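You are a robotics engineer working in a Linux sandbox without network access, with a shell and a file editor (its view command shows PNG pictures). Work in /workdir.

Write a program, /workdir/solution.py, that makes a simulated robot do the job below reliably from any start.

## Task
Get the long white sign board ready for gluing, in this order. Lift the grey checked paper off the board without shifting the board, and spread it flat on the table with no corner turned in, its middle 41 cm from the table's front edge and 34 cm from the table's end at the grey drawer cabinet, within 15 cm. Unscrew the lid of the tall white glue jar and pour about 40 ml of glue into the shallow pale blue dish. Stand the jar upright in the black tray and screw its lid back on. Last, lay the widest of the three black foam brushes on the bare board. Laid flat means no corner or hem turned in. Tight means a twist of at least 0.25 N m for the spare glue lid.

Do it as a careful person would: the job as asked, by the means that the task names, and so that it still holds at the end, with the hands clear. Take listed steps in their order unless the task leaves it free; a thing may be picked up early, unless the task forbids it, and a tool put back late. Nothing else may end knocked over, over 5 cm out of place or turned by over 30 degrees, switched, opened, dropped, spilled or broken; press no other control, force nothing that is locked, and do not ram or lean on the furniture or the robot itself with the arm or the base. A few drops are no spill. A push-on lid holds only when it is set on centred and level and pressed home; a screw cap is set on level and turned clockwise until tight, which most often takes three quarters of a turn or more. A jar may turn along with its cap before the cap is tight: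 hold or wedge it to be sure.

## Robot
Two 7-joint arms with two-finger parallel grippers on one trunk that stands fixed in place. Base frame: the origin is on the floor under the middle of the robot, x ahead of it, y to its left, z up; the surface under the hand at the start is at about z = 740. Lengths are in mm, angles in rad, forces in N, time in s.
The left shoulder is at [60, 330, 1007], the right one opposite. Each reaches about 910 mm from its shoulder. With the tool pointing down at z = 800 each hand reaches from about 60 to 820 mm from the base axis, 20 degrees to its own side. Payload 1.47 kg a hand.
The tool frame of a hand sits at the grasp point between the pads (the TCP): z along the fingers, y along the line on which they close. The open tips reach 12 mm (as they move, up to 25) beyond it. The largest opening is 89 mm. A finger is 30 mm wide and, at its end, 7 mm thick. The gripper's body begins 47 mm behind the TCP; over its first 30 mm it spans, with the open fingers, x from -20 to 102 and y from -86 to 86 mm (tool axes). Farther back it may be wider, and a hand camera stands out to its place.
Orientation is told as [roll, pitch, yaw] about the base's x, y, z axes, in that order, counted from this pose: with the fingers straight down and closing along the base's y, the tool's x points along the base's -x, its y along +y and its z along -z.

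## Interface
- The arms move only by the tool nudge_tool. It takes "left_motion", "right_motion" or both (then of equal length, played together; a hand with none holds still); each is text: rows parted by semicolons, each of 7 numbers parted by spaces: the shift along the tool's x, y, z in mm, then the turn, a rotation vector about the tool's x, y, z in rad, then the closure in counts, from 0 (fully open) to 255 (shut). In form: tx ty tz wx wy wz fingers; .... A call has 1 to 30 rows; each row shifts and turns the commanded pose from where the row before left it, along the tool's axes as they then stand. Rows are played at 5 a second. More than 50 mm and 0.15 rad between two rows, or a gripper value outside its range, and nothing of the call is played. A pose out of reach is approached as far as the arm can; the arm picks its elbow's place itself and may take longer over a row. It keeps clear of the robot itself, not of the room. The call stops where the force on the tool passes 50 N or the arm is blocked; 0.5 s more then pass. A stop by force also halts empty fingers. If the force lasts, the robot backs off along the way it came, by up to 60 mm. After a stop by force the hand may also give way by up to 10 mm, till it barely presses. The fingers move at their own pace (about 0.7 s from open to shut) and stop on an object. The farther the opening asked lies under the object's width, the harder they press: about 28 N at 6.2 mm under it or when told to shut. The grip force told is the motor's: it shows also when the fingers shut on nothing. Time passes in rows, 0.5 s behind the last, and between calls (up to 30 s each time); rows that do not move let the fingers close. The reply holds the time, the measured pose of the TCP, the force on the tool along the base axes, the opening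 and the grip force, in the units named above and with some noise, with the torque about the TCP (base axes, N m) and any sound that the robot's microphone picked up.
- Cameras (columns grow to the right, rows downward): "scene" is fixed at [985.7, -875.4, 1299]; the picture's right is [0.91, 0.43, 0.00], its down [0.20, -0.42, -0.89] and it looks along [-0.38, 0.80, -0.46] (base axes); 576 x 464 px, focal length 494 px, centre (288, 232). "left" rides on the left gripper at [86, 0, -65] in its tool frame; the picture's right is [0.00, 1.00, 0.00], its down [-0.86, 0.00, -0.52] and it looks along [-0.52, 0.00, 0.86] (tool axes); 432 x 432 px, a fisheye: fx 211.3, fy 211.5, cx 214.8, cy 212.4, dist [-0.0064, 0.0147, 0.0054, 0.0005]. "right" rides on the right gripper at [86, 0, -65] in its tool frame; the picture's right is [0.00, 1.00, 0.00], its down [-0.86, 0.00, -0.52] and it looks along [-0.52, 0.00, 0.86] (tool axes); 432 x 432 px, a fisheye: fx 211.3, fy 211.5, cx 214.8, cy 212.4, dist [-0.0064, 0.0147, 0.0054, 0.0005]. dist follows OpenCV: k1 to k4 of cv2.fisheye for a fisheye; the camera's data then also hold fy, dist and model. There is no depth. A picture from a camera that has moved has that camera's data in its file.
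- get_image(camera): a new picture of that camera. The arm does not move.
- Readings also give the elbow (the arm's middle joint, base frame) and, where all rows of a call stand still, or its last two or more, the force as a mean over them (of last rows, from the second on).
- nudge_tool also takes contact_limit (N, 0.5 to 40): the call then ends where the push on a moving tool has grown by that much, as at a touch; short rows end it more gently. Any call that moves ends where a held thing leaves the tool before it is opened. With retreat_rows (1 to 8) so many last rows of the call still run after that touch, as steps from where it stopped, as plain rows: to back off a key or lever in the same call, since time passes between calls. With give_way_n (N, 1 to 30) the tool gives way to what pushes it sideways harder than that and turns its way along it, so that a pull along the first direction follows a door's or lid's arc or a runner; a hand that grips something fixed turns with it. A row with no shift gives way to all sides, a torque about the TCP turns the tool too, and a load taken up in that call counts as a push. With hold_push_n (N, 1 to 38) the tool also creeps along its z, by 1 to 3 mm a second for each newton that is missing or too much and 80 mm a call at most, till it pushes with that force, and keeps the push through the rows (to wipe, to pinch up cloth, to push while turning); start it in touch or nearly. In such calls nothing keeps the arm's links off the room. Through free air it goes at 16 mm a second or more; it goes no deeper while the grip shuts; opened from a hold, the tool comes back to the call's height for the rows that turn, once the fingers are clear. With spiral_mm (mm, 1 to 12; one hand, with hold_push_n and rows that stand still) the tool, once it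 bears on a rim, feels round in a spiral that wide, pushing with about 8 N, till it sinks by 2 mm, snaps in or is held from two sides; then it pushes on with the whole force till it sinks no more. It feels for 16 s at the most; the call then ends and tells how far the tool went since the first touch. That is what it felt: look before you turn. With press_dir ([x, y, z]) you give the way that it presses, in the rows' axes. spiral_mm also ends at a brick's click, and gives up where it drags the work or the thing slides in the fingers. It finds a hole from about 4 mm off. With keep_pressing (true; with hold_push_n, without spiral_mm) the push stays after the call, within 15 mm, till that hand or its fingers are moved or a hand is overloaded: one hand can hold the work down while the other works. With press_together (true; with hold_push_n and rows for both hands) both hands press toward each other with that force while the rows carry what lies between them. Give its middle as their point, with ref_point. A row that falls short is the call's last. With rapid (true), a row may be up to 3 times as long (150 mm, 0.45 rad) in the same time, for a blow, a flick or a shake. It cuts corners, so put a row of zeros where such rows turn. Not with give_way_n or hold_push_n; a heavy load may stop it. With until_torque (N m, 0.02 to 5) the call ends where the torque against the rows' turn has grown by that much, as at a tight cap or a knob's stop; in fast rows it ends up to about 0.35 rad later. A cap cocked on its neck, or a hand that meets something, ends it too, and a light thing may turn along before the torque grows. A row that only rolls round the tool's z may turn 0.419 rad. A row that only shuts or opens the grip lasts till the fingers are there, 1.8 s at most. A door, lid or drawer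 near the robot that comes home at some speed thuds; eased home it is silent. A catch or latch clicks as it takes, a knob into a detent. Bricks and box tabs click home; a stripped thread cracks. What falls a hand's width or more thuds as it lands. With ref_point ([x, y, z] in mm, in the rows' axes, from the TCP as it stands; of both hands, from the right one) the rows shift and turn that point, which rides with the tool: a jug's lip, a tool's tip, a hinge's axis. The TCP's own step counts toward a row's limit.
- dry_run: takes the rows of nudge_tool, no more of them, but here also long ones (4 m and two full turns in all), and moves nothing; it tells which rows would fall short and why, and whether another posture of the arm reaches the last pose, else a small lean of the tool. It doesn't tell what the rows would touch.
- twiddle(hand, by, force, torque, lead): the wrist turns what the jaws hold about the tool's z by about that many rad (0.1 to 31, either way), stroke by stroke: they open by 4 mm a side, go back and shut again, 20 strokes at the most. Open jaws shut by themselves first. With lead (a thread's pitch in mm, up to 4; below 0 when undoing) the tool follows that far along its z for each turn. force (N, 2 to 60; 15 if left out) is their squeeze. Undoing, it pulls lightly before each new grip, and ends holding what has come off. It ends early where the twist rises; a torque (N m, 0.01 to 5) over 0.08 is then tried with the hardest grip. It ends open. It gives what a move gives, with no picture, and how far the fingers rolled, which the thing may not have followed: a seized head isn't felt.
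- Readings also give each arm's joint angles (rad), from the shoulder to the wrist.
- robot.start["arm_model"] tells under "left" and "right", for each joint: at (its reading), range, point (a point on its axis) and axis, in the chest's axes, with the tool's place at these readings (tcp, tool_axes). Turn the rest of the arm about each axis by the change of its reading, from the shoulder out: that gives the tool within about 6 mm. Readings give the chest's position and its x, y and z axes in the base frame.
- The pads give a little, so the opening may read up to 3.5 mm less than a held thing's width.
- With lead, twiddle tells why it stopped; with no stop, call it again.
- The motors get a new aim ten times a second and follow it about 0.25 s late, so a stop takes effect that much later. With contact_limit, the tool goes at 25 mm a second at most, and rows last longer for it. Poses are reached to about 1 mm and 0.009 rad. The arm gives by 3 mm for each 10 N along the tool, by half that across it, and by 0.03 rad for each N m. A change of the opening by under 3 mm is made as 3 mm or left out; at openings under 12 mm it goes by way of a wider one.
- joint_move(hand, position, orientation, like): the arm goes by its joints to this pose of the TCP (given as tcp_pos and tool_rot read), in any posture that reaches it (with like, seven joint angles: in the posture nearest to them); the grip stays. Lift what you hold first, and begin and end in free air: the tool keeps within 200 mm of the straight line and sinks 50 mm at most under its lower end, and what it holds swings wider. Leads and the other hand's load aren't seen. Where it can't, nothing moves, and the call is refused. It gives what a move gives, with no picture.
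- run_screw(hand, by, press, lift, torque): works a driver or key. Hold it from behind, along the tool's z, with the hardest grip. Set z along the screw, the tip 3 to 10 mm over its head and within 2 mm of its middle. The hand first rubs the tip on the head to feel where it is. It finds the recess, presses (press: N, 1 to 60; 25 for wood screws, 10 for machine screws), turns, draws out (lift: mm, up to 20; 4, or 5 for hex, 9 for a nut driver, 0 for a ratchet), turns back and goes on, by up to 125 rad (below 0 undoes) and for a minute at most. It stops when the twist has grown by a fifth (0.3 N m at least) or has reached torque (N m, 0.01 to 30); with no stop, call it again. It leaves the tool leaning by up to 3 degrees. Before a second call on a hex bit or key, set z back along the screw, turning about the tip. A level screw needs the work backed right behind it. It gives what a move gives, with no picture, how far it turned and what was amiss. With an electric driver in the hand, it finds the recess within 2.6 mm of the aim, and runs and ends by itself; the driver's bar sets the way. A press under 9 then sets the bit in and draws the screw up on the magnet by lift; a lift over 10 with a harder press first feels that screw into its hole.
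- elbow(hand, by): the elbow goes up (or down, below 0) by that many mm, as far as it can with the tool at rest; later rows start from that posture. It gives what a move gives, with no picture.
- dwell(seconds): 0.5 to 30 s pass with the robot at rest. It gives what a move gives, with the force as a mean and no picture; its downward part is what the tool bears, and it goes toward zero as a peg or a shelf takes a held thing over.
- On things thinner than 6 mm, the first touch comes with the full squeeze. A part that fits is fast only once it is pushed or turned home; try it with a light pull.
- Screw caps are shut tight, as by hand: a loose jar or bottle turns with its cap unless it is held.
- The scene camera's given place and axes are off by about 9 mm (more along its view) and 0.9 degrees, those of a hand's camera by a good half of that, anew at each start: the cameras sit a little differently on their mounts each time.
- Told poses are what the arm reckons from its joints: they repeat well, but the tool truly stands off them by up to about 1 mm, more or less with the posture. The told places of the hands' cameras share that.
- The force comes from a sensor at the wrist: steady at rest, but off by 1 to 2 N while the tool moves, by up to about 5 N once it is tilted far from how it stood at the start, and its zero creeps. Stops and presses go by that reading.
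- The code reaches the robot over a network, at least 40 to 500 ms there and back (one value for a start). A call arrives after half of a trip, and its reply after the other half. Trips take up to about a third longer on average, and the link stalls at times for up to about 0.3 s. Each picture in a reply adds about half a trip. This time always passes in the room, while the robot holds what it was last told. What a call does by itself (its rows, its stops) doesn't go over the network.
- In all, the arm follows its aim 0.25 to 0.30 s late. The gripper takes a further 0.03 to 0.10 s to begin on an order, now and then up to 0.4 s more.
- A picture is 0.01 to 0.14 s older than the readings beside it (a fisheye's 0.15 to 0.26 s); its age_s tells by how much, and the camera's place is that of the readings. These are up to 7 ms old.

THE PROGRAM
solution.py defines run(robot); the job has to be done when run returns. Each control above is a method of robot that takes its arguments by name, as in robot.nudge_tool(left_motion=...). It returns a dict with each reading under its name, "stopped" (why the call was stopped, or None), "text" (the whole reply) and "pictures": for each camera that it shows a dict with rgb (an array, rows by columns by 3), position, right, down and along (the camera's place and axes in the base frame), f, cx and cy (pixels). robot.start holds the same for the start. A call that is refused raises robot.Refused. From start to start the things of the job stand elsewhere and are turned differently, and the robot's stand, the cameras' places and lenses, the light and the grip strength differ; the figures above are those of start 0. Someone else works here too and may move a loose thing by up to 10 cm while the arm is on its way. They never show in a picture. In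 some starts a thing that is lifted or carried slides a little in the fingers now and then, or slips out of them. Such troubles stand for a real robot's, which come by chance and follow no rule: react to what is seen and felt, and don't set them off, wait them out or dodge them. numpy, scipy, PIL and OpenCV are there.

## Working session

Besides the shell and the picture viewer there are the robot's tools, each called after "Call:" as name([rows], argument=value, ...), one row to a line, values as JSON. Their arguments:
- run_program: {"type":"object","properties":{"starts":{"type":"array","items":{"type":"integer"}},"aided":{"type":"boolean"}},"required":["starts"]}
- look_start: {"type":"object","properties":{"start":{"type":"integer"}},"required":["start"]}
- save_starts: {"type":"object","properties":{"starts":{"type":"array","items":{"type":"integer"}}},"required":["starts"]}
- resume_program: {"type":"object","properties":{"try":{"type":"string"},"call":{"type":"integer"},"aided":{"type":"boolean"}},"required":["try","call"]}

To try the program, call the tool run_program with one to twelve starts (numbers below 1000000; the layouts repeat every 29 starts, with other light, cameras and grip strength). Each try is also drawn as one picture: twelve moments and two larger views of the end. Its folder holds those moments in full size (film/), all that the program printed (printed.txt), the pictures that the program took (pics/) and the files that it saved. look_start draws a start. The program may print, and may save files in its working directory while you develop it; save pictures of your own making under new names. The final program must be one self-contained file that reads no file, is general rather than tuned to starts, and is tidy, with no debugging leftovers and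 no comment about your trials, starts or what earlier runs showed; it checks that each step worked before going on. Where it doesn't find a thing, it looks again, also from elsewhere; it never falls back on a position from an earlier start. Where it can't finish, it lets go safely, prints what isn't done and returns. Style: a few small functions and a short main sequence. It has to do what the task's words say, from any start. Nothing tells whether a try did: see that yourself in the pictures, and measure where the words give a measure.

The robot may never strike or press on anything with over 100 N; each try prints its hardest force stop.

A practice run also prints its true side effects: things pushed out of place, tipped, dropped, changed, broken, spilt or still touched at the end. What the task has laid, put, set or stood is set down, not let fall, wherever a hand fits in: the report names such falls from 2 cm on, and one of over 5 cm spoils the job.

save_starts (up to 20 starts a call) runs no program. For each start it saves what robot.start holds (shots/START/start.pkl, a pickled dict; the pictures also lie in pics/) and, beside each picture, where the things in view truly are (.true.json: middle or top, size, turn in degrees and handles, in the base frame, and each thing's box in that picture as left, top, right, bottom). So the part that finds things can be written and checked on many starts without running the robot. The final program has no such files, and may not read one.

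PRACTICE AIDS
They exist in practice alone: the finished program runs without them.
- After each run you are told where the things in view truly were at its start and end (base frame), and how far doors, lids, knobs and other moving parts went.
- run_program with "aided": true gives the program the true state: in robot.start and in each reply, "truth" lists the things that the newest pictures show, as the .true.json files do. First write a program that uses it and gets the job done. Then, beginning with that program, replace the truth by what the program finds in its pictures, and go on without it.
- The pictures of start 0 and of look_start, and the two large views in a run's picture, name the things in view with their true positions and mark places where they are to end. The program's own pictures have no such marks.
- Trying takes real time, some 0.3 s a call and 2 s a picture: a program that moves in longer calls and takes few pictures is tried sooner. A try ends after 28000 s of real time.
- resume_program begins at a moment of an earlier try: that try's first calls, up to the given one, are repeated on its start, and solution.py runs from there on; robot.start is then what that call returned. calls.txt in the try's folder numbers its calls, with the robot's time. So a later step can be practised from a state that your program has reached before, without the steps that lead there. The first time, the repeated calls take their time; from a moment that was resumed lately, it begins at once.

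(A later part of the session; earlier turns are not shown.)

```bash
cd /workdir/dev; cat parts/b_vision.py
```

```text
# ---------------------------------------------------------------- pictures

GRIPPER_ROW = 362


def project(picture, points):
    """The pixels (column, row) at which a hand camera's picture shows points."""
    rays = points - picture["position"]
    x, y, z = (rays @ np.array(picture[axis]) for axis in ("right", "down", "along"))
    off = np.hypot(x, y).clip(1e-9)
    angle = np.arctan2(off, z)
    scale = angle * (1 + sum(k * angle ** (2 * n + 2) for n, k in enumerate(picture["dist"]))) / off
    return picture["cx"] + picture["f"] * scale * x, picture["cy"] + picture["fy"] * scale * y


def balance(rgb):
    """A picture's colours with the cast taken out and the table's white as 1."""
    part = rgb[30:240, 50:-50].reshape(-1, 3).astype(np.float32)
    grey = part.mean(1)
    sound = part[(grey > 0.6 * np.percentile(grey, 92)) & (part.max(1) < 250)]
    cast = np.median(sound / sound.mean(1, keepdims=True), axis=0) if len(sound) > 200 else np.ones(3)
    brightest = 254 / cast.max()
    return np.float32(np.minimum(rgb / cast, brightest) / min(np.percentile(grey, 88), brightest))


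def colours(picture, points):
    """The colours at a sheet of points; NaN where the picture does not show them."""
    u, v = project(picture, points)
    seen = cv2.remap(picture["rgb"], np.float32(u), np.float32(v), cv2.INTER_LINEAR)
    hidden = (v < 1) | (v > GRIPPER_ROW) | (np.abs(u - picture["cx"]) > 210) | (np.hypot(u - picture["cx"], v - picture["cy"]) > 232)
    rays = points - picture["position"]
    distances = np.linalg.norm(rays, axis=-1)
    for centre, radius in picture["in_front"]:
        offset = centre - picture["position"]
        along = rays @ offset / distances
        hidden |= (along > 0) & (along < distances) & (offset @ offset - along ** 2 < radius ** 2)
    seen[hidden] = np.nan
    return seen


def brightness(rgb):
    return rgb.mean(-1)


def warmth(rgb):
    return (rgb[..., 0] - rgb[..., 2]) / (rgb[..., 0] + rgb[..., 2] + 0.2)


def teal(rgb):
    return (rgb[..., 1] + rgb[..., 2] - 2 * rgb[..., 0]) / (rgb[..., 1] + rgb[..., 2] + 2 * rgb[..., 0] + 0.4)


def ramp(values, none, full):
    return np.clip((values - none) / (full - none), 0, 1)


class Plan:
    """The pictures put together as a map of the level z, each place taken from the steepest view of it."""

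    def __init__(self, pictures, near, z, cell):
        low, high = ([130, -800], [1250, 1050]) if near is None else (near[0][:2] - near[1], near[0][:2] + near[1])
        self.low, self.cell = np.array(low, float), cell
        self.x, self.y = np.meshgrid(np.arange(low[0], high[0], cell), np.arange(low[1], high[1], cell), indexing="ij")
        points = np.stack([self.x, self.y, np.full_like(self.x, z)], -1)
        self.rgb, nearest = np.ones(points.shape, np.float32), np.full(self.x.shape, np.inf)
        for picture in pictures:
            seen = colours(picture, points)
            distance = np.linalg.norm(points - picture["position"], axis=-1)
            better = np.isfinite(seen[..., 0]) & (distance < nearest) & (distance < 2.4 * (picture["position"][2] - z))
            self.rgb[better], nearest[better] = seen[better], distance[better]
        self.known = np.isfinite(nearest)
        self.light = self.rgb.mean(2)

    def blur(self, image, mm):
        return cv2.GaussianBlur(image.astype(np.float32), (0, 0), mm / self.cell)

    def best(self, pattern, azimuths, least):
        """Where a pattern fits best, if its score reaches least.

        The pattern lists (weight, map, points): each adds the map's mean over the points, given along and across.
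        """
        known = self.known.astype(np.float32)
        size = int(max(np.linalg.norm(points, axis=1).max() for _, _, points in pattern) / self.cell) + 1
        found = []
        for azimuth in azimuths:
            score = 0
            for weight, image, points in pattern:
                kernel = np.zeros((2 * size + 1,) * 2, np.float32)
                np.add.at(kernel, tuple(np.round(points @ turn(-azimuth * UP)[:2, :2] / self.cell + size).astype(int).T), 1 / len(points))
                total, share = (cv2.filter2D(np.float32(a), -1, kernel, borderType=cv2.BORDER_CONSTANT) for a in (image * known, known))
                score = score + weight * total / share.clip(0.6 if weight > 0 else 0.2)
            cell = np.unravel_index(score.argmax(), score.shape)
            found.append((score[cell], self.x[cell], self.y[cell], 100 * azimuth))

        def misfit(guess):
            total = 0
            for weight, image, points in pattern:
                cells = ((points @ turn(-guess[2] / 100 * UP)[:2, :2] + guess[:2] - self.low) / self.cell).T
                values, share = (ndimage.map_coordinates(a, cells, order=1).mean() for a in (image * known, known))
                total -= weight * values / max(share, 0.6 if weight > 0 else 0.2)
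            return total

        guess = np.array(max(found)[1:])
        fit = minimize(misfit, guess, method="Nelder-Mead", options={"initial_simplex": guess + 4 * np.eye(4, 3), "xatol": 0.2})
        self.score = -fit.fun  # AID
        SCORES.append(self.score)  # AID
        return Spot(at_height(fit.x, TABLE), fit.x[2] / 100) if -fit.fun >= least else None


SCORES = []  # AID


def patch(along, across, step=2.0):
    """The points of a rectangle, from its bounds along and across."""
    axes = [np.linspace(low, high, int((high - low) / step) + 1) for low, high in (along, across)]
    return np.stack(np.meshgrid(*axes), -1).reshape(-1, 2)


def frame(size, inner, outer, step=2.0):
    """The points that lie between inner and outer outside the edge of a rectangle."""
    half = np.array(size) / 2
    points = patch((-half[0] - outer, half[0] + outer), (-half[1] - outer, half[1] + outer), step)
    return points[(np.abs(points) - half).max(1) >= inner]


def ring(inner, outer, step=2.0):
    points = patch((-outer, outer), (-outer, outer), step)
    radii = np.linalg.norm(points, axis=1)
    return points[(radii >= inner) & (radii <= outer)]


def fit_circle(picture, centre, radius, reach, measure, backdrop=False):
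    """Fits a level circle of about that radius to an edge near it, across which measure(colour) falls outward.

    On the far side, against a backdrop, it may also rise. Gives the centre, the radius and the share that shows.
    """
    normals = np.array([heading(azimuth) for azimuth in np.linspace(0, 2 * np.pi, 90, endpoint=False)])
    circle, far = np.array([centre[0], centre[1], radius]), backdrop & (normals @ (centre - picture["position"]) > radius / 2)
    for span in (reach, reach / 2, 2.0):
        offsets = circle[2] + np.arange(-span - 1.5, span + 1.51, 0.25)
        middle = at_height(circle, centre[2])
        profiles = ndimage.gaussian_filter1d(measure(colours(picture, middle + normals[:, None] * offsets[:, None])), 1.0, 0, mode="wrap")
        falls = np.nan_to_num(-ndimage.gaussian_filter1d(profiles, 3.0, 1, order=1, mode="nearest"))[:, 6:-6]
        falls[far] = np.abs(falls[far])
        edges = (middle + normals * offsets[6:-6][falls.argmax(1), None])[:, :2]
        weights = np.sqrt(falls.max(1).clip(0, 0.004) / 0.004)

        def misses(guess):
            return np.linalg.norm(edges - guess[:2], axis=1) - guess[2]

        circle = least_squares(lambda guess: np.append(weights * misses(guess), guess[2] - radius), circle, loss="cauchy", f_scale=span / 5).x
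    return at_height(circle, centre[2]), circle[2], np.mean((np.abs(misses(circle)) < 1.0) & (weights > 0.6))


# ---------------------------------------------------------------- finding things

def around(spot, radius):
    return spot and (spot.point, radius)


def find_paper(pictures, near=None):
    plan = Plan(pictures, around(near, 300), BOARD_TOP, 3.0)
    mean = plan.blur(plan.light, 9)
    grain = np.sqrt(plan.blur((plan.light - plan.blur(plan.light, 5)) ** 2, 9)) / mean.clip(0.1)
    checked = ramp(grain, 0.025, 0.055) * ramp(mean, 0.22, 0.35) * ramp(plan.blur(np.abs(warmth(plan.rgb)), 9), 0.2, 0.12)
    dim = ramp(mean / cv2.dilate(mean, np.ones((75, 75))), 0.93, 0.75) * checked
    inside = patch((-PAPER_SIZE[0] / 2, PAPER_SIZE[0] / 2), (-PAPER_SIZE[1] / 2, PAPER_SIZE[1] / 2), 4)
    return plan.best([(1, dim, inside), (-0.5, dim, frame(PAPER_SIZE, 2, 24, 4))], np.arange(0, np.pi, 0.13), 0.5)


def find_tray(pictures, near=None):
    plan = Plan(pictures, around(near, 230), TRAY_TOP - 4, 2.5)
    dark = ramp(plan.light, 0.55, 0.3)
    inside = patch((-TRAY_SIZE[0] / 2, TRAY_SIZE[0] / 2), (-TRAY_SIZE[1] / 2, TRAY_SIZE[1] / 2), 3)
    black = dark * ramp(np.abs(warmth(plan.rgb)), 0.15, 0.08)
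    return plan.best([(1, black, inside), (-0.6, dark, frame(TRAY_SIZE, 2, 16, 3))], np.arange(0, np.pi, 0.13), 0.6)


def find_dish(pictures, near=None):
    plan = Plan(pictures, around(near, 200), DISH_TOP, 2.5)
    rgb = plan.blur(plan.rgb, 2)
    blue = ramp(teal(rgb), 0.015, 0.045) * ramp(np.abs(rgb[..., 2] - rgb[..., 1]) / (plan.light + 0.1), 0.08, 0.04)
    return plan.best([(1, blue, ring(DISH_RADIUS - 12, DISH_RADIUS)), (-1, blue, ring(DISH_RADIUS + 2, DISH_RADIUS + 16))], [0.0], 0.4)


def find_brush(pictures, near=None):
    """The brush with a head of the widest kind: its neck, and the azimuth from handle to head."""
    plan = Plan(pictures, around(near, 230), TABLE + 10, 2.5 if near else 4.0)
    dark = ramp(plan.light, 0.6, 0.4) * ramp(warmth(plan.rgb), 0.12, 0.07)
    wood = ramp(warmth(plan.rgb), 0.04, 0.12) * ramp(plan.light, 0.3, 0.45)
    flanks = [patch(*bounds, 2.5) for way in (-1, 1) for bounds in (((-90, -8), sorted((11 * way, 19 * way))), ((6, 56), sorted((27 * way, 36 * way))))]
    rims = np.vstack([patch((4, 60), sorted((17 * way, 23 * way)), 2.5) for way in (-1, 1)])
    pattern = [(0.5, wood, patch((-96, 0), (-3, 3))), (-0.5, wood, np.vstack(flanks[::2])), (0.25, dark, patch((0, 62), (-14, 14), 2.5)),
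               (0.25, dark, rims), (-0.1, dark, np.vstack(flanks[1::2] + [patch((-14, -3), (-24, 24))]))]
    return plan.best(pattern, np.arange(0, 2 * np.pi, 0.1), 0.6)


def ring_mean(plan, image, inner, outer, order=0):
    """For each place of the plan, a map's mean over a ring round it.

    With an order, the map holds slopes raised to that power, and the mean is that of their outward part.
    """
    axis = np.arange(-16, 17) * plan.cell
    offsets = axis[:, None] + 1j * axis
    where = (np.abs(offsets) >= inner) & (np.abs(offsets) < outer)
    kernel = where / where.sum() * np.exp(1j * order * np.angle(offsets))
    return sum(cv2.filter2D(np.float32(part(image)), -1, np.float32(part(kernel))) for part in (np.real, np.imag)[:1 + bool(order)])


def slopes(plan):
    """Which way and how fast the plan gets lighter, as complex numbers."""
    along, across = np.gradient(plan.blur(plan.light, 1.2), plan.cell)
    return (along + 1j * across) * ndimage.binary_erosion(plan.known, iterations=3)


def lid_likeness(plan):
    """An even white disc, which may be lighter or darker than what is behind it."""
    slope = slopes(plan)
    edge = ring_mean(plan, slope ** 2 / (np.abs(slope) ** 2 + 0.004 ** 2), LID_RADIUS - 1.8, LID_RADIUS + 1.8, 2)
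    flaws = ramp(np.abs(slope), 0.004, 0.02) + ramp(plan.blur(plan.light, 1.2), 0.8, 0.6) + ramp(np.abs(plan.blur(teal(plan.rgb), 3)), 0.015, 0.04)
    in_dish = ring_mean(plan, ramp(teal(plan.rgb), 0.02, 0.045), LID_RADIUS + 3, LID_RADIUS + 9)
    return edge - ring_mean(plan, flaws, 0, LID_RADIUS - 6) - 0.5 * in_dish


def mouth_likeness(plan):
    """A bright rim round an even, dim inside."""
    slope = slopes(plan)
    edge = ring_mean(plan, slope / (np.abs(slope) + 0.012), MOUTH_RADIUS - 2.8, MOUTH_RADIUS + 0.2, 1)
    return edge - ring_mean(plan, ramp(plan.light, 0.2, 0.14) + ramp(np.abs(slope), 0.03, 0.07), 0, MOUTH_RADIUS - 5)


def find_round(pictures, near, height, likeness, least, radius, **edge):
    """A round face within reach, at that height over what it stands on; in a single picture its edge is fitted finely.

    It takes less to find it where it was last seen.
    """
    foot, slack = near.point[2] if near else TABLE, 1 if len(pictures) == 1 else 9
    plans = [Plan([picture], around(near, 170), foot + height, 2.2) for picture in pictures]
    views = [np.where(ring_mean(plan, plan.known, 0, radius + 4) > 0.97, likeness(plan), -9) for plan in plans]
    views = ndimage.maximum_filter(np.array(views), (1, slack, slack))
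    score = ndimage.uniform_filter(views.sum(0, where=views > -9) / np.sqrt((views > -9).sum(0).clip(1)), slack) * (plans[0].x < REACH)
    if near:
        score += 0.2 * (np.hypot(plans[0].x - near.point[0], plans[0].y - near.point[1]) < 35)
    cell = np.unravel_index(score.argmax(), score.shape)
    SCORES.append(score[cell])  # AID
    if score[cell] < least:
        return None
    centre = np.array([plans[0].x[cell], plans[0].y[cell], foot + height])
    if len(pictures) == 1:
        centre = fit_circle(pictures[0], centre, radius, 4.0, **edge)[0]
    return Spot(at_height(centre, foot))


def find_lid(pictures, near=None, height=LID_HEIGHT):
    return find_round(pictures, near, height, lid_likeness, 0.5, LID_RADIUS, measure=brightness, backdrop=True)


def find_shut_jar(pictures, near=None):
    return find_lid(pictures, near, LID_ON_JAR)


def find_open_jar(pictures, near=None):
    return find_round(pictures, near, JAR_HEIGHT, mouth_likeness, 0.62, MOUTH_RADIUS, measure=lambda rgb: -brightness(rgb))


def find_board(pictures, near=None):
    """The bare board, by its faintly rosy white and the thin shadow round it."""
    plan = Plan(pictures, around(near, 450), BOARD_TOP - 2, 3.0)
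    rgb = plan.blur(plan.rgb, 4)
    rosy = ramp(rgb @ [1, -2, 1] / (rgb.sum(-1) + 0.1), 0.003, 0.008) * ramp(plan.light, 0.6, 0.75) * ramp(np.abs(warmth(rgb)), 0.05, 0.03)
    groove = cv2.morphologyEx(plan.blur(plan.light, 1.5), cv2.MORPH_BLACKHAT, np.ones((7, 7)))
    line = plan.blur(cv2.dilate(np.float32(ramp(groove, 0.015, 0.06)), np.ones((3, 3))), 2)
    pattern = [(0.5, line, frame(BOARD_SIZE, -2, 2, 3)), (-0.5, np.maximum(line, ramp(plan.light, 0.7, 0.5)), frame(BOARD_SIZE, -75, -12, 7)),
               (0.7, rosy, frame(BOARD_SIZE, -40, -3, 6)), (-0.7, rosy, frame(BOARD_SIZE, 3, 30, 6))]
    return plan.best(pattern, np.arange(0, np.pi, 0.04), 0.38)


def find_corner(pictures, near=None):
    """The table's front corner at its left end, where the drawer cabinet stands."""
    plan = Plan(pictures, None, TABLE, 6.0)
    white = ramp(plan.light, 0.5, 0.7)
    strips = [np.vstack([patch(band, (-400, -40), 6), patch((40, 280), [-bound for bound in band[::-1]], 6)]) for band in ((3, 40), (-40, -3))]
    return plan.best([(1, white, strips[0]), (-1, white, strips[1])], [0.0], 0.6)


def glue_in_dish(picture, dish):
    """How many ml the puddle in the dish holds, by its width; this reads finely only till the floor is covered."""
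    rim, radius, share = fit_circle(picture, at_height(dish, DISH_TOP), DISH_RADIUS, 8.0, teal)
    if share < 0.3:
        raise Trouble("the dish is not where it was")
    level = DISH_TOP - 24
    plan = Plan([picture], (rim, 60), level, 0.5)
    part = (DISH_TOP - level) / (picture["position"][2] - level)
    through = [(1 - part) * along + part * picture["position"][k] - rim[k] for k, along in enumerate((plan.x, plan.y))]
    inside = np.maximum(np.hypot(*through), np.hypot(plan.x - rim[0], plan.y - rim[1])) < radius - 3
    cream = (plan.blur(warmth(plan.rgb), 0.7) > 0.015) & inside & (plan.light > 0.45)
    labels, count = ndimage.label(ndimage.binary_opening(cream, iterations=2))
    if not count:
        return 0.0
    puddle = np.argwhere(labels == 1 + np.bincount(labels.ravel())[1:].argmax()).astype(np.int32)
    width = np.sqrt(cv2.contourArea(cv2.convexHull(puddle)) / np.pi) * plan.cell * DISH_RADIUS / radius
    SCORES.append((round(float(width), 1), round(float(radius), 1), round(float(share), 2)))  # AID
    return float(np.interp(width, [0, 12, 24, 33, 39.3, 41.2, 43.8], [0, 2.3, 9, 17, 25, 33, 57]))


FINDERS = dict(corner=find_corner, paper=find_paper, board=find_board, tray=find_tray, dish=find_dish,
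               jar=find_shut_jar, lid=find_lid, brush=find_brush)
```

```bash
cd /workdir/dev; head -c 29000 parts/c_steps.py
```

```text
# ---------------------------------------------------------------- the bench

def log(bench, tag, *values):  # AID
    print("%6.1f #%d %s" % (bench.robot.now, bench.robot.n, tag), *[np.round(v, 2) if isinstance(v, (float, np.ndarray)) else v for v in values])  # AID


def view_pose(point, distance, azimuth, lean):
    """The pose from which the hand's camera has point at that distance, well clear of the fingers."""
    rot = pointing(azimuth, lean)
    return point - rot @ (CAMERA_MOUNT + distance * np.array([-0.3, 0.0, 0.95])), rot


class Bench:
    """The two hands and what is known of the table."""

    def __init__(self, robot):
        self.robot = robot
        self.hands = [Hand(robot, "left"), Hand(robot, "right")]
        self.holder = self.turner = None
        self.spots, self.overview = {}, []
        self.jar_open = self.brush_laid = False
        self.tilted = self.screwed = 0.0
        self.setbacks, self.dice = 0, np.random.default_rng(0)

    def other(self, hand):
        return self.hands[hand is self.hands[0]]

    def free_hands(self):
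        return [hand for hand in self.hands if hand.holds != "jar"]

    def find(self, name, pictures, near=None):
        return (find_open_jar if name == "jar" and self.jar_open else FINDERS[name])(pictures, near)

    def things(self, jar=True):
        """What stands in the arms' way, as cylinders."""
        own = [("dish", DISH_RADIUS, DISH_TOP)] + jar * [("jar", JAR_RADIUS, TRAY_FLOOR + LID_ON_JAR)]
        return [[*self.spots[name].point[:2], radius, top] for name, radius, top in own if name in self.spots]

    def go(self, options, things=(), width=OPEN, alone=True):
        """Takes the hand of the best option to the first pose of its path. After setbacks, other good ones get their turn."""
        options = [(hand, cost + 0.2 * self.setbacks * self.dice.random(), path) for hand, cost, path in options]
        return self.take_way(rank(options, things, width), alone)

    def take_way(self, ways, alone=True):
        """Starts on the first of the ranked ways that its arm finds, with the other hand parked unless it has the jar."""
        for hand, path, posture in ways[:5]:
            if alone and self.other(hand) in self.free_hands():
                self.park(self.other(hand))
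            try:
                hand.travel(path[0], posture)
                return hand, path
            except self.robot.Refused:
                continue
        raise Trouble("no arm has a clear way there")

    def park(self, hand):
        end = self.spots["corner"].point[1] - 90 if hand.holds else np.inf
        spot = np.array([400.0 if hand.holds else 300.0, min(hand.sign * 600, end), TRAVEL + 80])
        if np.linalg.norm(hand.p - spot) > 10:
            self.go([(hand, abs(way - 0.6), [(spot, pointing(hand.sign * way))]) for way in (0.6, 0.0, 1.2, -0.6)], alone=False)

    def look(self, hand):
        picture = dict(self.robot.get_image(camera=hand.side)["pictures"][hand.side])
        picture["rgb"] = balance(picture["rgb"])
        picture["position"] = np.array(picture["position"]) - hand.rot @ hand.camera_error
        picture["in_front"] = hand.balls(6) + self.other(hand).balls()
        return picture

    def survey(self, *names):
        """Looks for things over the whole table, and from other places again for those that do not show."""
        left, right = self.hands
        views = ((right, 430, -330, 0.1), (left, 430, 650, 0.1), (right, 740, -230, 0.55),
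                 (right, 430, -480, 0.1), (left, 740, 250, 0.55), (left, 430, 130, 0.1))
        for shift in (0, 90, -90):
            self.overview = []
            for hand, x, y, lean in views:
                if hand in self.free_hands():
                    rot = pointing(shift / 300, lean)
                    self.go([(hand, 0, [(np.array([x, y + shift, TABLE + 420]) - rot @ CAMERA_MOUNT, rot)])], alone=False)
                    self.overview.append(self.look(hand))
            found = {name: self.find(name, self.overview) for name in names}
            log(self, "survey", np.array(SCORES[-len(names):]), *[self.robot.miss(name, spot) for name, spot in found.items()])  # AID
            self.spots.update({name: spot for name, spot in found.items() if spot})
            names = [name for name in names if not found[name]]
            if not names:
                return
        raise Trouble("the %s is not to be seen" % names[0])

    def locate(self, name, distance=280.0):
        """Looks at a thing from close by, and if it does not show, from farther off and from other sides."""
        for farther, swing in ((0, 0.0), (110, 0.6), (110, -0.6)):
            point, options = self.spots[name].point, []
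            for hand, lean in itertools.product(self.free_hands(), (0.1, 0.25, 0.5, 0.7, 0.9)):
                azimuth = azimuth_of(point - hand.arm.shoulder) + swing
                cost = abs(lean - 0.25) + apart(point, hand.arm.shoulder) / 1000
                options.append((hand, cost, [view_pose(point, distance + farther, azimuth, lean)]))
            if self.glance(self.go(options, self.things())[0], name):
                return self.spots[name]
        self.survey(name)
        return self.spots[name]

    def glance(self, hand, name):
        """Looks for a thing from where the hand is."""
        spot = self.find(name, [self.look(hand)], self.spots[name])
        log(self, "glance", hand.side, self.robot.miss(name, spot), SCORES[-1])  # AID
        if spot:
            self.spots[name] = spot
        return spot

    def confirm(self, hand, name, within=15.0):
        """Makes sure that a thing is still where it was last seen."""
        point, seen = self.spots[name].point, self.glance(hand, name)
        if not seen or apart(seen.point, point) > within:
            raise Trouble("the %s is not where it was" % name)
        return seen

    def free_places(self, near, gap):
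        """Points of the bare table round near, nearest first, that have a gap to everything on it."""
        plan = Plan(self.overview, (near, 400), TABLE, 4.0)
        rgb = plan.blur(plan.rgb, 3)
        bare = plan.known & (brightness(rgb) > 0.6) & (np.ptp(rgb, axis=2) < 0.08)
        gaps = ndimage.distance_transform_edt(bare) * plan.cell
        for offset in sorted(ring(40, 315, 45), key=np.linalg.norm):
            point = at_height(near[:2] + offset, TABLE)
            cell = tuple(np.int32((point[:2] - plan.low) / plan.cell))
            if min(gaps[cell], self.gap(point, "dish", "tray", "paper", "board")) > gap:
                yield point

    def gap(self, points, *names):
        """The least gap between points and these things."""
        sizes = dict(tray=TRAY_SIZE, paper=PAPER_SIZE, board=BOARD_SIZE)
        gaps = [self.spots[name].outside(points, sizes[name]) if name in sizes else
                np.linalg.norm(points[..., :2] - self.spots[name].point[:2], axis=-1) - DISH_RADIUS for name in names]
        return np.min(gaps)


# ---------------------------------------------------------------- paper

PINCH, PINCH_INSET = 26.0, 20.0


def tip_pose(point, azimuth, lean):
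    """The pose in which the lowest edge of the shut fingers lies on point."""
    rot = pointing(azimuth, lean)
    return point - rot @ [-15 * np.sign(lean), 0, 24], rot


def pinch(hand, take, effort):
    """Gathers a small fold between the fingers while their tips bear on the sheet; a wider one with more effort."""
    hand.opening = PINCH + 6 * effort
    hand.move(above(take, 12))
    hand.touch(above(take, -12))
    hand.fingers(*[hand.opening] * 3, *np.linspace(hand.opening, SHUT, 8), SHUT, SHUT, SHUT,
                 hold_push_n=min(6 + effort, 8), press_dir=(hand.rot.T @ -UP).tolist())


def move_paper(bench):
    """Pinches the paper up by one edge and lets it spring open at its place, unless it lies there."""
    paper, goal = bench.locate("paper", 330), bench.spots["corner"].point + PAPER_GOAL
    if apart(paper.point, goal) < 90:
        return bench.locate("board", 400)
    options, carry = [], TABLE + 135
    for hand, quarter, lean, azimuth in itertools.product(bench.hands, range(4), np.arange(0, 0.85, 0.1), (-0.3, 0.0, 0.3)):
        back, side = PAPER_SIZE[quarter % 2] / 2 - PINCH_INSET, paper.azimuth + quarter * np.pi / 2
        take = tip_pose(at_height(paper.point, BOARD_TOP) - back * heading(side), side, lean)
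        lay = tip_pose(goal - back * heading(azimuth), azimuth, lean)
        options.append((hand, lean + 0.3 * (quarter % 2 == 0) + abs(azimuth), [raised(take, carry), take, raised(take, carry), raised(lay, carry), lay]))
    hand, (_, take, lift, over, lay) = bench.go(options, bench.things(), PINCH)
    bench.confirm(hand, "paper", 30)
    pinch(hand, take, min(bench.setbacks, 3))
    hand.move(lift, step=10)
    log(bench, "paper lifted", hand.side, hand.width, take[1][:, 2])  # AID
    if hand.width < 0.7:
        raise Trouble("the paper did not come along")
    hand.carry("paper")
    hand.move(over, above(lay, 14), step=18, swing=0.07)
    bench.spots["paper"] = Spot(goal)
    hand.touch(above(lay, -12), 2)
    hand.release(14, 22, 30, 30)
    hand.move(above(lay, 60), step=10)
    log(bench, "let go")  # AID


# ---------------------------------------------------------------- taking the jar

HOLD_LEAN, HOLD_HEIGHT, HOLD_SHORT = np.pi / 2 - 0.175, 59.0, 10.0
CARRY = DISH_TOP + 20 + HOLD_HEIGHT
LID_GRIP, LID_OPENING, STROKE, PITCH = LID_ON_JAR + 9, 65.0, 0.8, 3.0
LID_CARRY = TRAVEL - LID_ON_JAR + LID_HEIGHT


def hold_pose(foot, azimuth):
    """A level hand round the body of a standing jar."""
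    return foot + HOLD_HEIGHT * UP - HOLD_SHORT * heading(azimuth), pointing(azimuth, HOLD_LEAN)


def pour_pose(hand, dish, azimuth, tilt):
    """The held jar tilted with its lip over the middle of the dish."""
    along = heading(azimuth)
    lip = (JAR_HEIGHT - HOLD_HEIGHT) * np.sin(tilt) + 22 * np.cos(tilt) - 5
    p = at_height(dish, CARRY) - hand.sign * lip * np.cross(UP, along) - HOLD_SHORT * along
    return p, turn(-hand.sign * tilt * along) @ pointing(azimuth, HOLD_LEAN)


def lid_path(holder, foot, azimuth):
    """Over the lid, then round it at both ends of a stroke, with the camera away from the hand that holds the jar."""
    p, middle = foot + LID_GRIP * UP, azimuth + 0.15 * holder.sign
    return [(at_height(p, TRAVEL), pointing(middle))] + [(p, pointing(middle + way * STROKE / 2)) for way in (-1, 1)]


def hold_azimuths(hand):
    return -hand.sign * np.arange(0.7, 2.4, 0.2)


def lid_rooms(bench, holder, foot):
    paths = [lid_path(holder, foot, azimuth) for azimuth in hold_azimuths(holder)]
    return rehearse(bench.other(holder).arm, paths, bench.things(jar=False), LID_OPENING)[0]


def plan_hold(bench, holder, foot):
    """The best way for this hand to hold a jar that stands there, with pouring and the tray in mind: room, azimuth, posture."""
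    dish, tray, azimuths = bench.spots["dish"].point, at_height(bench.spots["tray"].point, TRAY_FLOOR), hold_azimuths(holder)
    pairs, paths = list(itertools.product(azimuths, azimuths)), []
    for first, last in pairs:
        take, stand = hold_pose(foot, first), hold_pose(tray, last)
        pours = [pour_pose(holder, dish, (first + last) / 2, tilt) for tilt in (0, 1.7, 0)]
        paths.append([take, raised(take, CARRY), *pours, raised(stand, CARRY), stand])
    rooms, postures = rehearse(holder.arm, paths, bench.things(jar=False), 2 * JAR_RADIUS)
    only_passing = bench.jar_open and foot[2] < TRAY_FLOOR
    lids = np.ones(len(azimuths)) if only_passing else lid_rooms(bench, holder, foot)
    rooms = np.minimum(rooms, np.minimum.outer(lids, lid_rooms(bench, holder, tray)).ravel())
    best = np.argmax(rooms - [0.02 * (abs(first - last) + abs(abs(first) - 1.5)) for first, last in pairs])
    return rooms[best], pairs[best][0], postures[best]


def sight_jar(bench, hand):
    """Finds the jar from above in three views, which also show how the hand's camera is off."""
    over, options = at_height(bench.spots["jar"].point, TRAVEL), []
    for swing in (0, -0.8, 0.8):
        first, last = (pointing(azimuth_of(over - hand.arm.shoulder) + swing + way) for way in (-0.55, 0.55))
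        options += [(hand, 0.1 * abs(swing), [(over + aside * first[:, 1], first), (over, first), (over, last)]) for aside in (-65, 65)]
    effects, points = [], []
    for pose in bench.go(options)[1]:
        if points:
            hand.move(pose)
        spot = bench.confirm(hand, "jar", 35)
        ray = spot.point + LID_ON_JAR * UP - hand.p - hand.rot @ CAMERA_MOUNT
        effects.append(np.hstack([np.eye(2), hand.rot[:2] - np.outer(ray[:2] / ray[2], hand.rot[2])]))
        points.append(spot.point[:2].copy())
    fit, scatter = np.linalg.lstsq(np.vstack(effects), np.hstack(points), rcond=None)[:2]
    if scatter.sum() > 4 or np.linalg.norm(fit[2:]) > 40:
        raise Trouble("the views of the jar do not agree")
    spot.point[:2] = fit[:2]
    hand.camera_error += fit[2:]
    log(bench, "calibrated", hand.camera_error, scatter, bench.robot.miss("jar", spot))  # AID
    return spot.point


def grip_lid(hand, pose):
    """Comes down round the lid and grips it. Gives the force that was read with nothing held."""
    hand.opening = LID_OPENING
    hand.move(above(pose, 32), within=0.6)
    if hand.touch(pose):
        raise Trouble("the fingers do not get round the lid")
    idle = hand.feel()
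    hand.grip(2 * LID_RADIUS, "lid")
    return idle


def shift_jar(bench, place):
    """Carries the shut jar by its lid to a place where a hand gets at its body."""
    hand = min(bench.hands, key=lambda hand: apart(hand.arm.shoulder, bench.spots["jar"].point))
    take = sight_jar(bench, hand) + LID_GRIP * UP, hand.rot
    lay = place + LID_GRIP * UP, hand.rot
    grip_lid(hand, take)
    hand.carry("jar")
    hand.move(above(take, 40), above(lay, 40), above(lay, 15), step=10)
    hand.touch(above(lay, -8), 2)
    hand.release(56, LID_OPENING, OPEN)
    bench.spots["jar"] = Spot(place)


def choose_hold(bench):
    """Chooses the hand that is to hold the jar, after shifting the shut jar if it stands badly for both."""
    jar, plans = bench.spots["jar"].point, []
    hands, others = ([bench.holder], []) if bench.tilted or bench.jar_open else (bench.hands, bench.free_places(jar, JAR_RADIUS + 20))
    for place in (jar, *itertools.islice(others, 24)):
        plans += [(*plan_hold(bench, hand, place), hand, place) for hand in hands]
        room, azimuth, posture, holder, place = max(plans, key=lambda plan: plan[0] + 0.1 * (plan[4] is jar))
        if room > 0.33:
            break
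    if room < 0:
        raise Trouble("no hand gets at the jar")
    log(bench, "hold plan", holder.side, room, azimuth, place - jar)  # AID
    if place is not jar:
        shift_jar(bench, place)
    return holder, azimuth, posture


def hold_jar(bench):
    """One hand takes hold of the jar's body where it stands, unless it has it; the other is to turn the lid."""
    if bench.holder and bench.holder.holds:
        return
    if bench.setbacks:
        bench.locate("jar", 330)
    holder, azimuth, posture = choose_hold(bench)
    turner = bench.other(holder)
    take = hold_pose(sight_jar(bench, turner), azimuth)
    bench.park(turner)
    holder.travel(above(take, LID_ON_JAR + 40 - HOLD_HEIGHT), posture)
    if holder.touch(take):
        raise Trouble("the fingers do not get round the jar")
    holder.move(take, within=0.7)
    holder.grip(2 * JAR_RADIUS - 1, "jar")
    holder.carry("jar")
    bench.holder, bench.turner = holder, turner


# ---------------------------------------------------------------- the lid

def roll_rows(angle, opening, sink=0.0, swing=0.28):
    """Rows that turn a hand about its fingers' axis, clockwise from above for a positive angle."""
    count = int(abs(angle) / swing) + 1
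    return [(UP * sink / count, UP * angle / count, opening)] * count


def regrip_rows(angle, sink=0.0):
    return [(STILL, STILL, LID_OPENING)] + roll_rows(angle, LID_OPENING, sink) + [(STILL, STILL, 54.0), (STILL, STILL, SHUT)]


def lid_resists(turner, idle, rows=()):
    """Plays rows, then pulls the gripped lid up by 3 mm and tells whether the jar holds it back."""
    stopped = turner.play([*rows, (-3 * UP, STILL, SHUT)] + [(STILL, STILL, SHUT)] * 3)
    if stopped:
        raise Trouble(stopped)
    turner.expect(2 * LID_RADIUS, "lid")
    return (idle - turner.force)[2] > 1.5


def over_jar(bench, end):
    """The turning hand looks at the held jar from above. Gives its pose round the lid, at that end of a stroke."""
    holder, turner = bench.holder, bench.turner
    bench.go([(turner, 0, lid_path(holder, bench.spots["jar"].point, holder.azimuth))])
    return lid_path(holder, bench.confirm(turner, "jar", 8).point, holder.azimuth)[end]


def unscrew(bench):
    """Turns the lid back stroke by stroke till it comes away."""
    hold_jar(bench)
    turner, rows = bench.turner, []
    idle = grip_lid(turner, over_jar(bench, 1))
    for _ in range(20):
        held = lid_resists(turner, idle, rows + roll_rows(-STROKE, SHUT, -PITCH * STROKE / (2 * np.pi)))
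        if (idle - turner.force)[2] < 2.6: log(bench, "pull", _, turner.width, turner.force - idle, turner.p[2])  # AID
        if not held and not turner.touch(above(turner.pose, 16), 6):
            turner.expect(2 * LID_RADIUS, "lid")
            turner.carry("lid")
            bench.jar_open, bench.screwed = True, 0.0
            return
        rows = [(3 * UP, STILL, SHUT)] + regrip_rows(STROKE)
    raise Trouble("the lid does not come off")


def lid_pose(place, azimuth):
    """The fingers round the lid where it lies on the table."""
    return at_height(place, TABLE + LID_HEIGHT + LID_GRIP - LID_ON_JAR), pointing(azimuth)


def holding_hand(foot, azimuth):
    """A jar that stands there with a level hand round it, as cylinders."""
    parts = ((0, 50, 105), (70, 65, 190), (160, 65, 170), (260, 65, 200))
    return [[*(foot - back * heading(azimuth))[:2], radius, TABLE + top] for back, radius, top in parts]


def lid_way(bench, places):
    """The turning hand moves off the held jar. Gives its way, low if it can be, round the other hand to the best of the places."""
    turner, foot, ahead, options = bench.turner, bench.spots["jar"].point, heading(bench.holder.azimuth), []
    turner.move(raised(turner.pose, LID_CARRY), (at_height(foot + 60 * ahead, LID_CARRY), turner.rot), step=14, within=15)
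    for place, azimuth, height in itertools.product(places, ALL_ROUND, (LID_CARRY, TRAVEL)):
        pose = lid_pose(place, azimuth)
        bend = place + max((turner.p - place) @ ahead, 0) * ahead, pose[1]
        twist = Rotation.from_matrix(turner.rot.T @ pose[1]).magnitude()
        cost = (apart(place, foot) + apart(place, bench.spots["tray"].point)) / 400 + twist / 8 + (height - LID_CARRY) / 100
        level = [raised(corner, height) for corner in (turner.pose, bend, pose)]
        options.append((turner, cost, [turner.pose, *level, raised(pose, LID_CARRY), pose]))
    ways = rank(options, bench.things() + holding_hand(foot, bench.holder.azimuth), LID_OPENING, from_here=True)
    log(bench, "lid way", len(options), len(ways), *(ways and (ways[0][1][1][0][2], apart(ways[0][1][-1][0], turner.p))))  # AID
    return ways and ways[0][1][:-1]


def lay_lid(bench):
    """Lays the lid on the table, clear of where the jar is held now and later; with no room it stays in the hand."""
    turner, holder, foot, tray = bench.turner, bench.holder, bench.spots["jar"].point, bench.spots["tray"].point
    holds = [(foot, holder.azimuth)] + [(tray, azimuth) for azimuth in hold_azimuths(holder)[1:-1]]
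    taken = [part for hold in holds for part in holding_hand(*hold)]
    places = bench.free_places((foot + tray) / 2, LID_RADIUS + 24)
    way = lid_way(bench, itertools.islice((p for p in places if all(apart(p, part) > part[2] + 55 for part in taken)), 24))
    if way:
        turner.move(*way, step=14, swing=0.08)
        bench.spots["lid"] = Spot(at_height(turner.p, TABLE))
        land(turner, lid_pose(turner.p, azimuth_of(turner.rot[:, 0])))
        log(bench, "lid laid", turner.p - tray)  # AID
        turner.release(56, LID_OPENING)


def open_jar(bench):
    if not bench.jar_open:
        unscrew(bench)
        lay_lid(bench)
    return True


def lid_fell_back(bench):
    """Looks whether the lid has fallen onto the standing jar."""
    jar = bench.spots["jar"]
    bench.go([(bench.turner, 0, [(at_height(jar.point, TRAVEL), pointing(azimuth))]) for azimuth in ALL_ROUND])
    seen = find_shut_jar([bench.look(bench.turner)], jar)
    log(bench, "fell back?", SCORES[-1], seen)  # AID
    return bool(seen) and apart(seen.point, jar.point) < LID_RADIUS


def fetch_lid(bench):
    """Brings the lid from the table to the held jar, and tells whether the other hand could keep hold of that."""
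    turner, place = bench.turner, bench.spots["lid"].point
    way = lid_way(bench, [place])
    if way:
        turner.move(*way)
    else:
        step_back(bench)
        poses = [lid_pose(place, azimuth) for azimuth in ALL_ROUND]
        bench.go([(turner, 0, [raised(pose, LID_CARRY), pose]) for pose in poses], bench.things(), LID_OPENING)
    grip_lid(turner, lid_pose(bench.confirm(turner, "lid").point, azimuth_of(turner.rot[:, 0])))
    turner.carry("lid")
    if way:
        turner.move(*way[::-1], step=14, swing=0.08)
    return bool(way)


def land(hand, pose):
    """Lowers the load from a little over pose till it bears on something, and gives the hand's height."""
    hand.move(above(pose, 24), within=0.5)
    hand.touch(above(pose, -14))
    return hand.p[2]


def seat_lid(bench, seat):
    """Sets the lid on the jar's neck, where it sinks lower than on the rim, and grips it anew."""
    turner = bench.turner
    rim = land(turner, (seat[0] + 6 * seat[1][:, 1], seat[1]))
    turner.move(above(turner.pose, 8), step=8)
    bench.look(bench.holder)  # AID
    if land(turner, seat) > rim - 5:
        log(bench, "on the rim", rim - seat[0][2], turner.p - seat[0]); bench.robot.tell("spare glue lid", "spare glue jar")  # AID
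        rim = max(rim, turner.p[2])
        turner.fingers(SHUT, SHUT, SHUT, hold_push_n=8, spiral_mm=6)
    log(bench, "lid set", rim - seat[0][2], turner.p - seat[0])  # AID
    if turner.p[2] > max(rim - 5, seat[0][2] + 2.5):
        step_back(bench)
        set_down(bench, turner)
        raise Trouble("the lid does not go on")
    turner.release(56, LID_OPENING)
    bench.spots["lid"] = Spot(at_height(seat[0], TABLE))
    turner.move(seat, step=4, within=0.7)
    idle = turner.feel()
    turner.grip(2 * LID_RADIUS, "lid")
    bench.jar_open = False
    return idle


def lid_is_tight(turner, free_moment):
    """Turns on by very little at a time and reads the twist."""
    for _ in range(6):
        turner.play(roll_rows(0.03, SHUT) + [(STILL, STILL, SHUT)] * 2)
        if (turner.moment - free_moment)[2] > 0.36:
            return True
    return False


def tighten(bench):
    """Turns the gripped lid clockwise stroke by stroke and tells whether it has become tight."""
    turner, free_moment = bench.turner, bench.turner.moment
    while bench.screwed < 11:
        start = turner.rot
        sink = min(PITCH * STROKE / (2 * np.pi), turner.p[2] - TRAY_FLOOR - LID_GRIP)
        stopped = turner.play(roll_rows(STROKE, SHUT, sink, 0.1), until_torque=0.45)
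        turner.expect(2 * LID_RADIUS, "lid")
        tight = stopped and lid_is_tight(turner, free_moment)
        stroke = Rotation.from_matrix(start.T @ turner.rot).as_rotvec()[2]
        bench.screwed += max(stroke, 0.2)
        if stopped: log(bench, "screw", bench.screwed, turner.p[2], turner.width, turner.moment - free_moment)  # AID
        if tight:
            return True
        turner.play(regrip_rows(-stroke))
    return False


def screw_on(bench):
    """Screws the lid on tight and takes both hands off the jar. A lid that sits askew is taken off again."""
    to_fetch = bench.jar_open and not bench.turner.holds
    if to_fetch and bench.setbacks:
        bench.locate("lid")
    hold_jar(bench)
    turner, pose = bench.turner, over_jar(bench, 2)
    if to_fetch and not fetch_lid(bench):
        return False
    idle = seat_lid(bench, above(pose, PITCH)) if bench.jar_open else grip_lid(turner, pose)
    sound = tighten(bench) and bench.screwed > 2.5 and lid_resists(turner, idle)
    bench.look(bench.holder); bench.robot.tell("spare glue lid")  # AID
    turner.release(56, LID_OPENING)
    if not sound:
        unscrew(bench)
        return False
    bench.park(turner)
    set_down(bench, bench.holder)
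    return True


# ---------------------------------------------------------------- carrying the open jar

JAR_TILTS = (40, 50, 55, 60, 63, 67, 71, 76, 82, 90, 96)
JAR_KEEPS = (160, 146, 137, 126, 118, 106, 94, 76, 56, 29, 10)


def pour_options(bench, dish):
    holder = bench.holder
    return [(holder, 0.1 * abs(azimuth - holder.azimuth),
             [raised(holder.pose, CARRY)] + [pour_pose(holder, dish, azimuth, tilt) for tilt in (0, 1.7)])
            for azimuth in hold_azimuths(holder)]


def stand_options(bench, tray):
    holder, foot, options = bench.holder, at_height(tray, TRAY_FLOOR), []
    for azimuth, room in zip(hold_azimuths(holder), lid_rooms(bench, holder, foot)):
        stand = hold_pose(foot, azimuth)
        if room > 0:
            options.append((holder, 0.05 * abs(azimuth - holder.azimuth) - 2 * room, [raised(holder.pose, CARRY), raised(stand, CARRY), stand]))
    return options


def watch(bench, point, aside, height):
    """The turning hand's camera looks at point past the jar that hangs over it."""
    holder, along = bench.holder, heading(bench.holder.azimuth)
    in_the_way = [[*(holder.p - back * along)[:2], 70, CARRY + 130] for back in (90, 190)]
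    in_the_way += [[*(point - holder.sign * side * np.cross(UP, along))[:2], 35, CARRY + 45] for side in (0, 50, 90)]
    options = []
    for offset, twist, up in itertools.product((0, -0.4, 0.4), (-1.8, -1.57, -1.2, 1.2, 1.57, 1.8), (height, height + 40)):
        azimuth = holder.azimuth + aside + offset
        rot = pointing(azimuth + twist)
        pose = at_height(point, TABLE + up) + 0.68 * up * heading(azimuth) - rot @ CAMERA_MOUNT, rot
        options.append((bench.turner, abs(offset) + up / 100 + 0.3 * abs(twist), [pose]))
    bench.go(options, bench.things(jar=False) + in_the_way, 2 * LID_RADIUS if bench.turner.holds else OPEN)


def bring_jar(bench, name, options):
    """Carries the jar over the dish or the tray and has the other hand see that this is still there."""
    hold_jar(bench)
    holder, point = bench.holder, bench.spots[name].point
    bench.park(bench.turner)
    ways = rank(options(bench, point), bench.things(jar=False), 2 * JAR_RADIUS, from_here=True)
    if not ways:
        raise Trouble("the jar has no clear way to the %s" % name)
    holder.move(*ways[0][1][:2], step=14, swing=0.07)
    for aside, height in ((0, 190), (0.9, 280), (-0.9, 280)):
        watch(bench, point, aside, height)
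        seen = bench.glance(bench.turner, name)
        if seen and not aside and apart(seen.point, point) < 20:
            return seen.point
        if seen:
            raise Trouble("the %s has been moved" % name)
    bench.survey(name)
    raise Trouble("the %s has been moved" % name)


def pour(bench):
    """Tips the jar by small steps till the puddle shows how much has run, then by the angle that gives the rest."""
    holder, dish = bench.holder, bring_jar(bench, "dish", pour_options)
    azimuth = holder.azimuth

    def tip(degrees, seconds):
        holder.move(pour_pose(holder, dish, azimuth, np.radians(degrees)), swing=0.06)
        bench.robot.dwell(seconds=seconds)
        ml = glue_in_dish(bench.look(bench.turner), dish)
        if ml and seconds > 1: log(bench, "puddle", degrees, ml, SCORES[-1])  # AID
        return ml

    try:
        for bench.tilted in np.arange(max(bench.tilted, 45), JAR_TILTS[-1], 3):
            poured = tip(bench.tilted, 0.8)
            if poured > 1 and (poured := tip(bench.tilted, 2.5)) > 7:
                break
        else:
            raise Trouble("no glue shows in the dish")
        keep = np.interp(bench.tilted, JAR_TILTS, JAR_KEEPS) - max(GLUE_ML - poured, 0)
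        bench.tilted = np.interp(keep, JAR_KEEPS[::-1], JAR_TILTS[::-1])
        tip(bench.tilted, 5)
        if tip(45, 2) < 22:
            raise Trouble("there is too little glue in the dish")
    finally:
        holder.move(pour_pose(holder, dish, azimuth, 0), swing=0.1)
    return True


def stand_jar(bench):
    """Sets the jar down in the tray, lets it find its feet and grips it anew."""
    holder, foot = bench.holder, at_height(bring_jar(bench, "tray", stand_options), TRAY_FLOOR)
    stand = hold_pose(foot, holder.azimuth)
    bench.turner.rise()
    holder.move(raised(stand, CARRY), above(stand, 25), step=8)
    if not holder.touch(above(stand, -8), 2):
        raise Troubl
```

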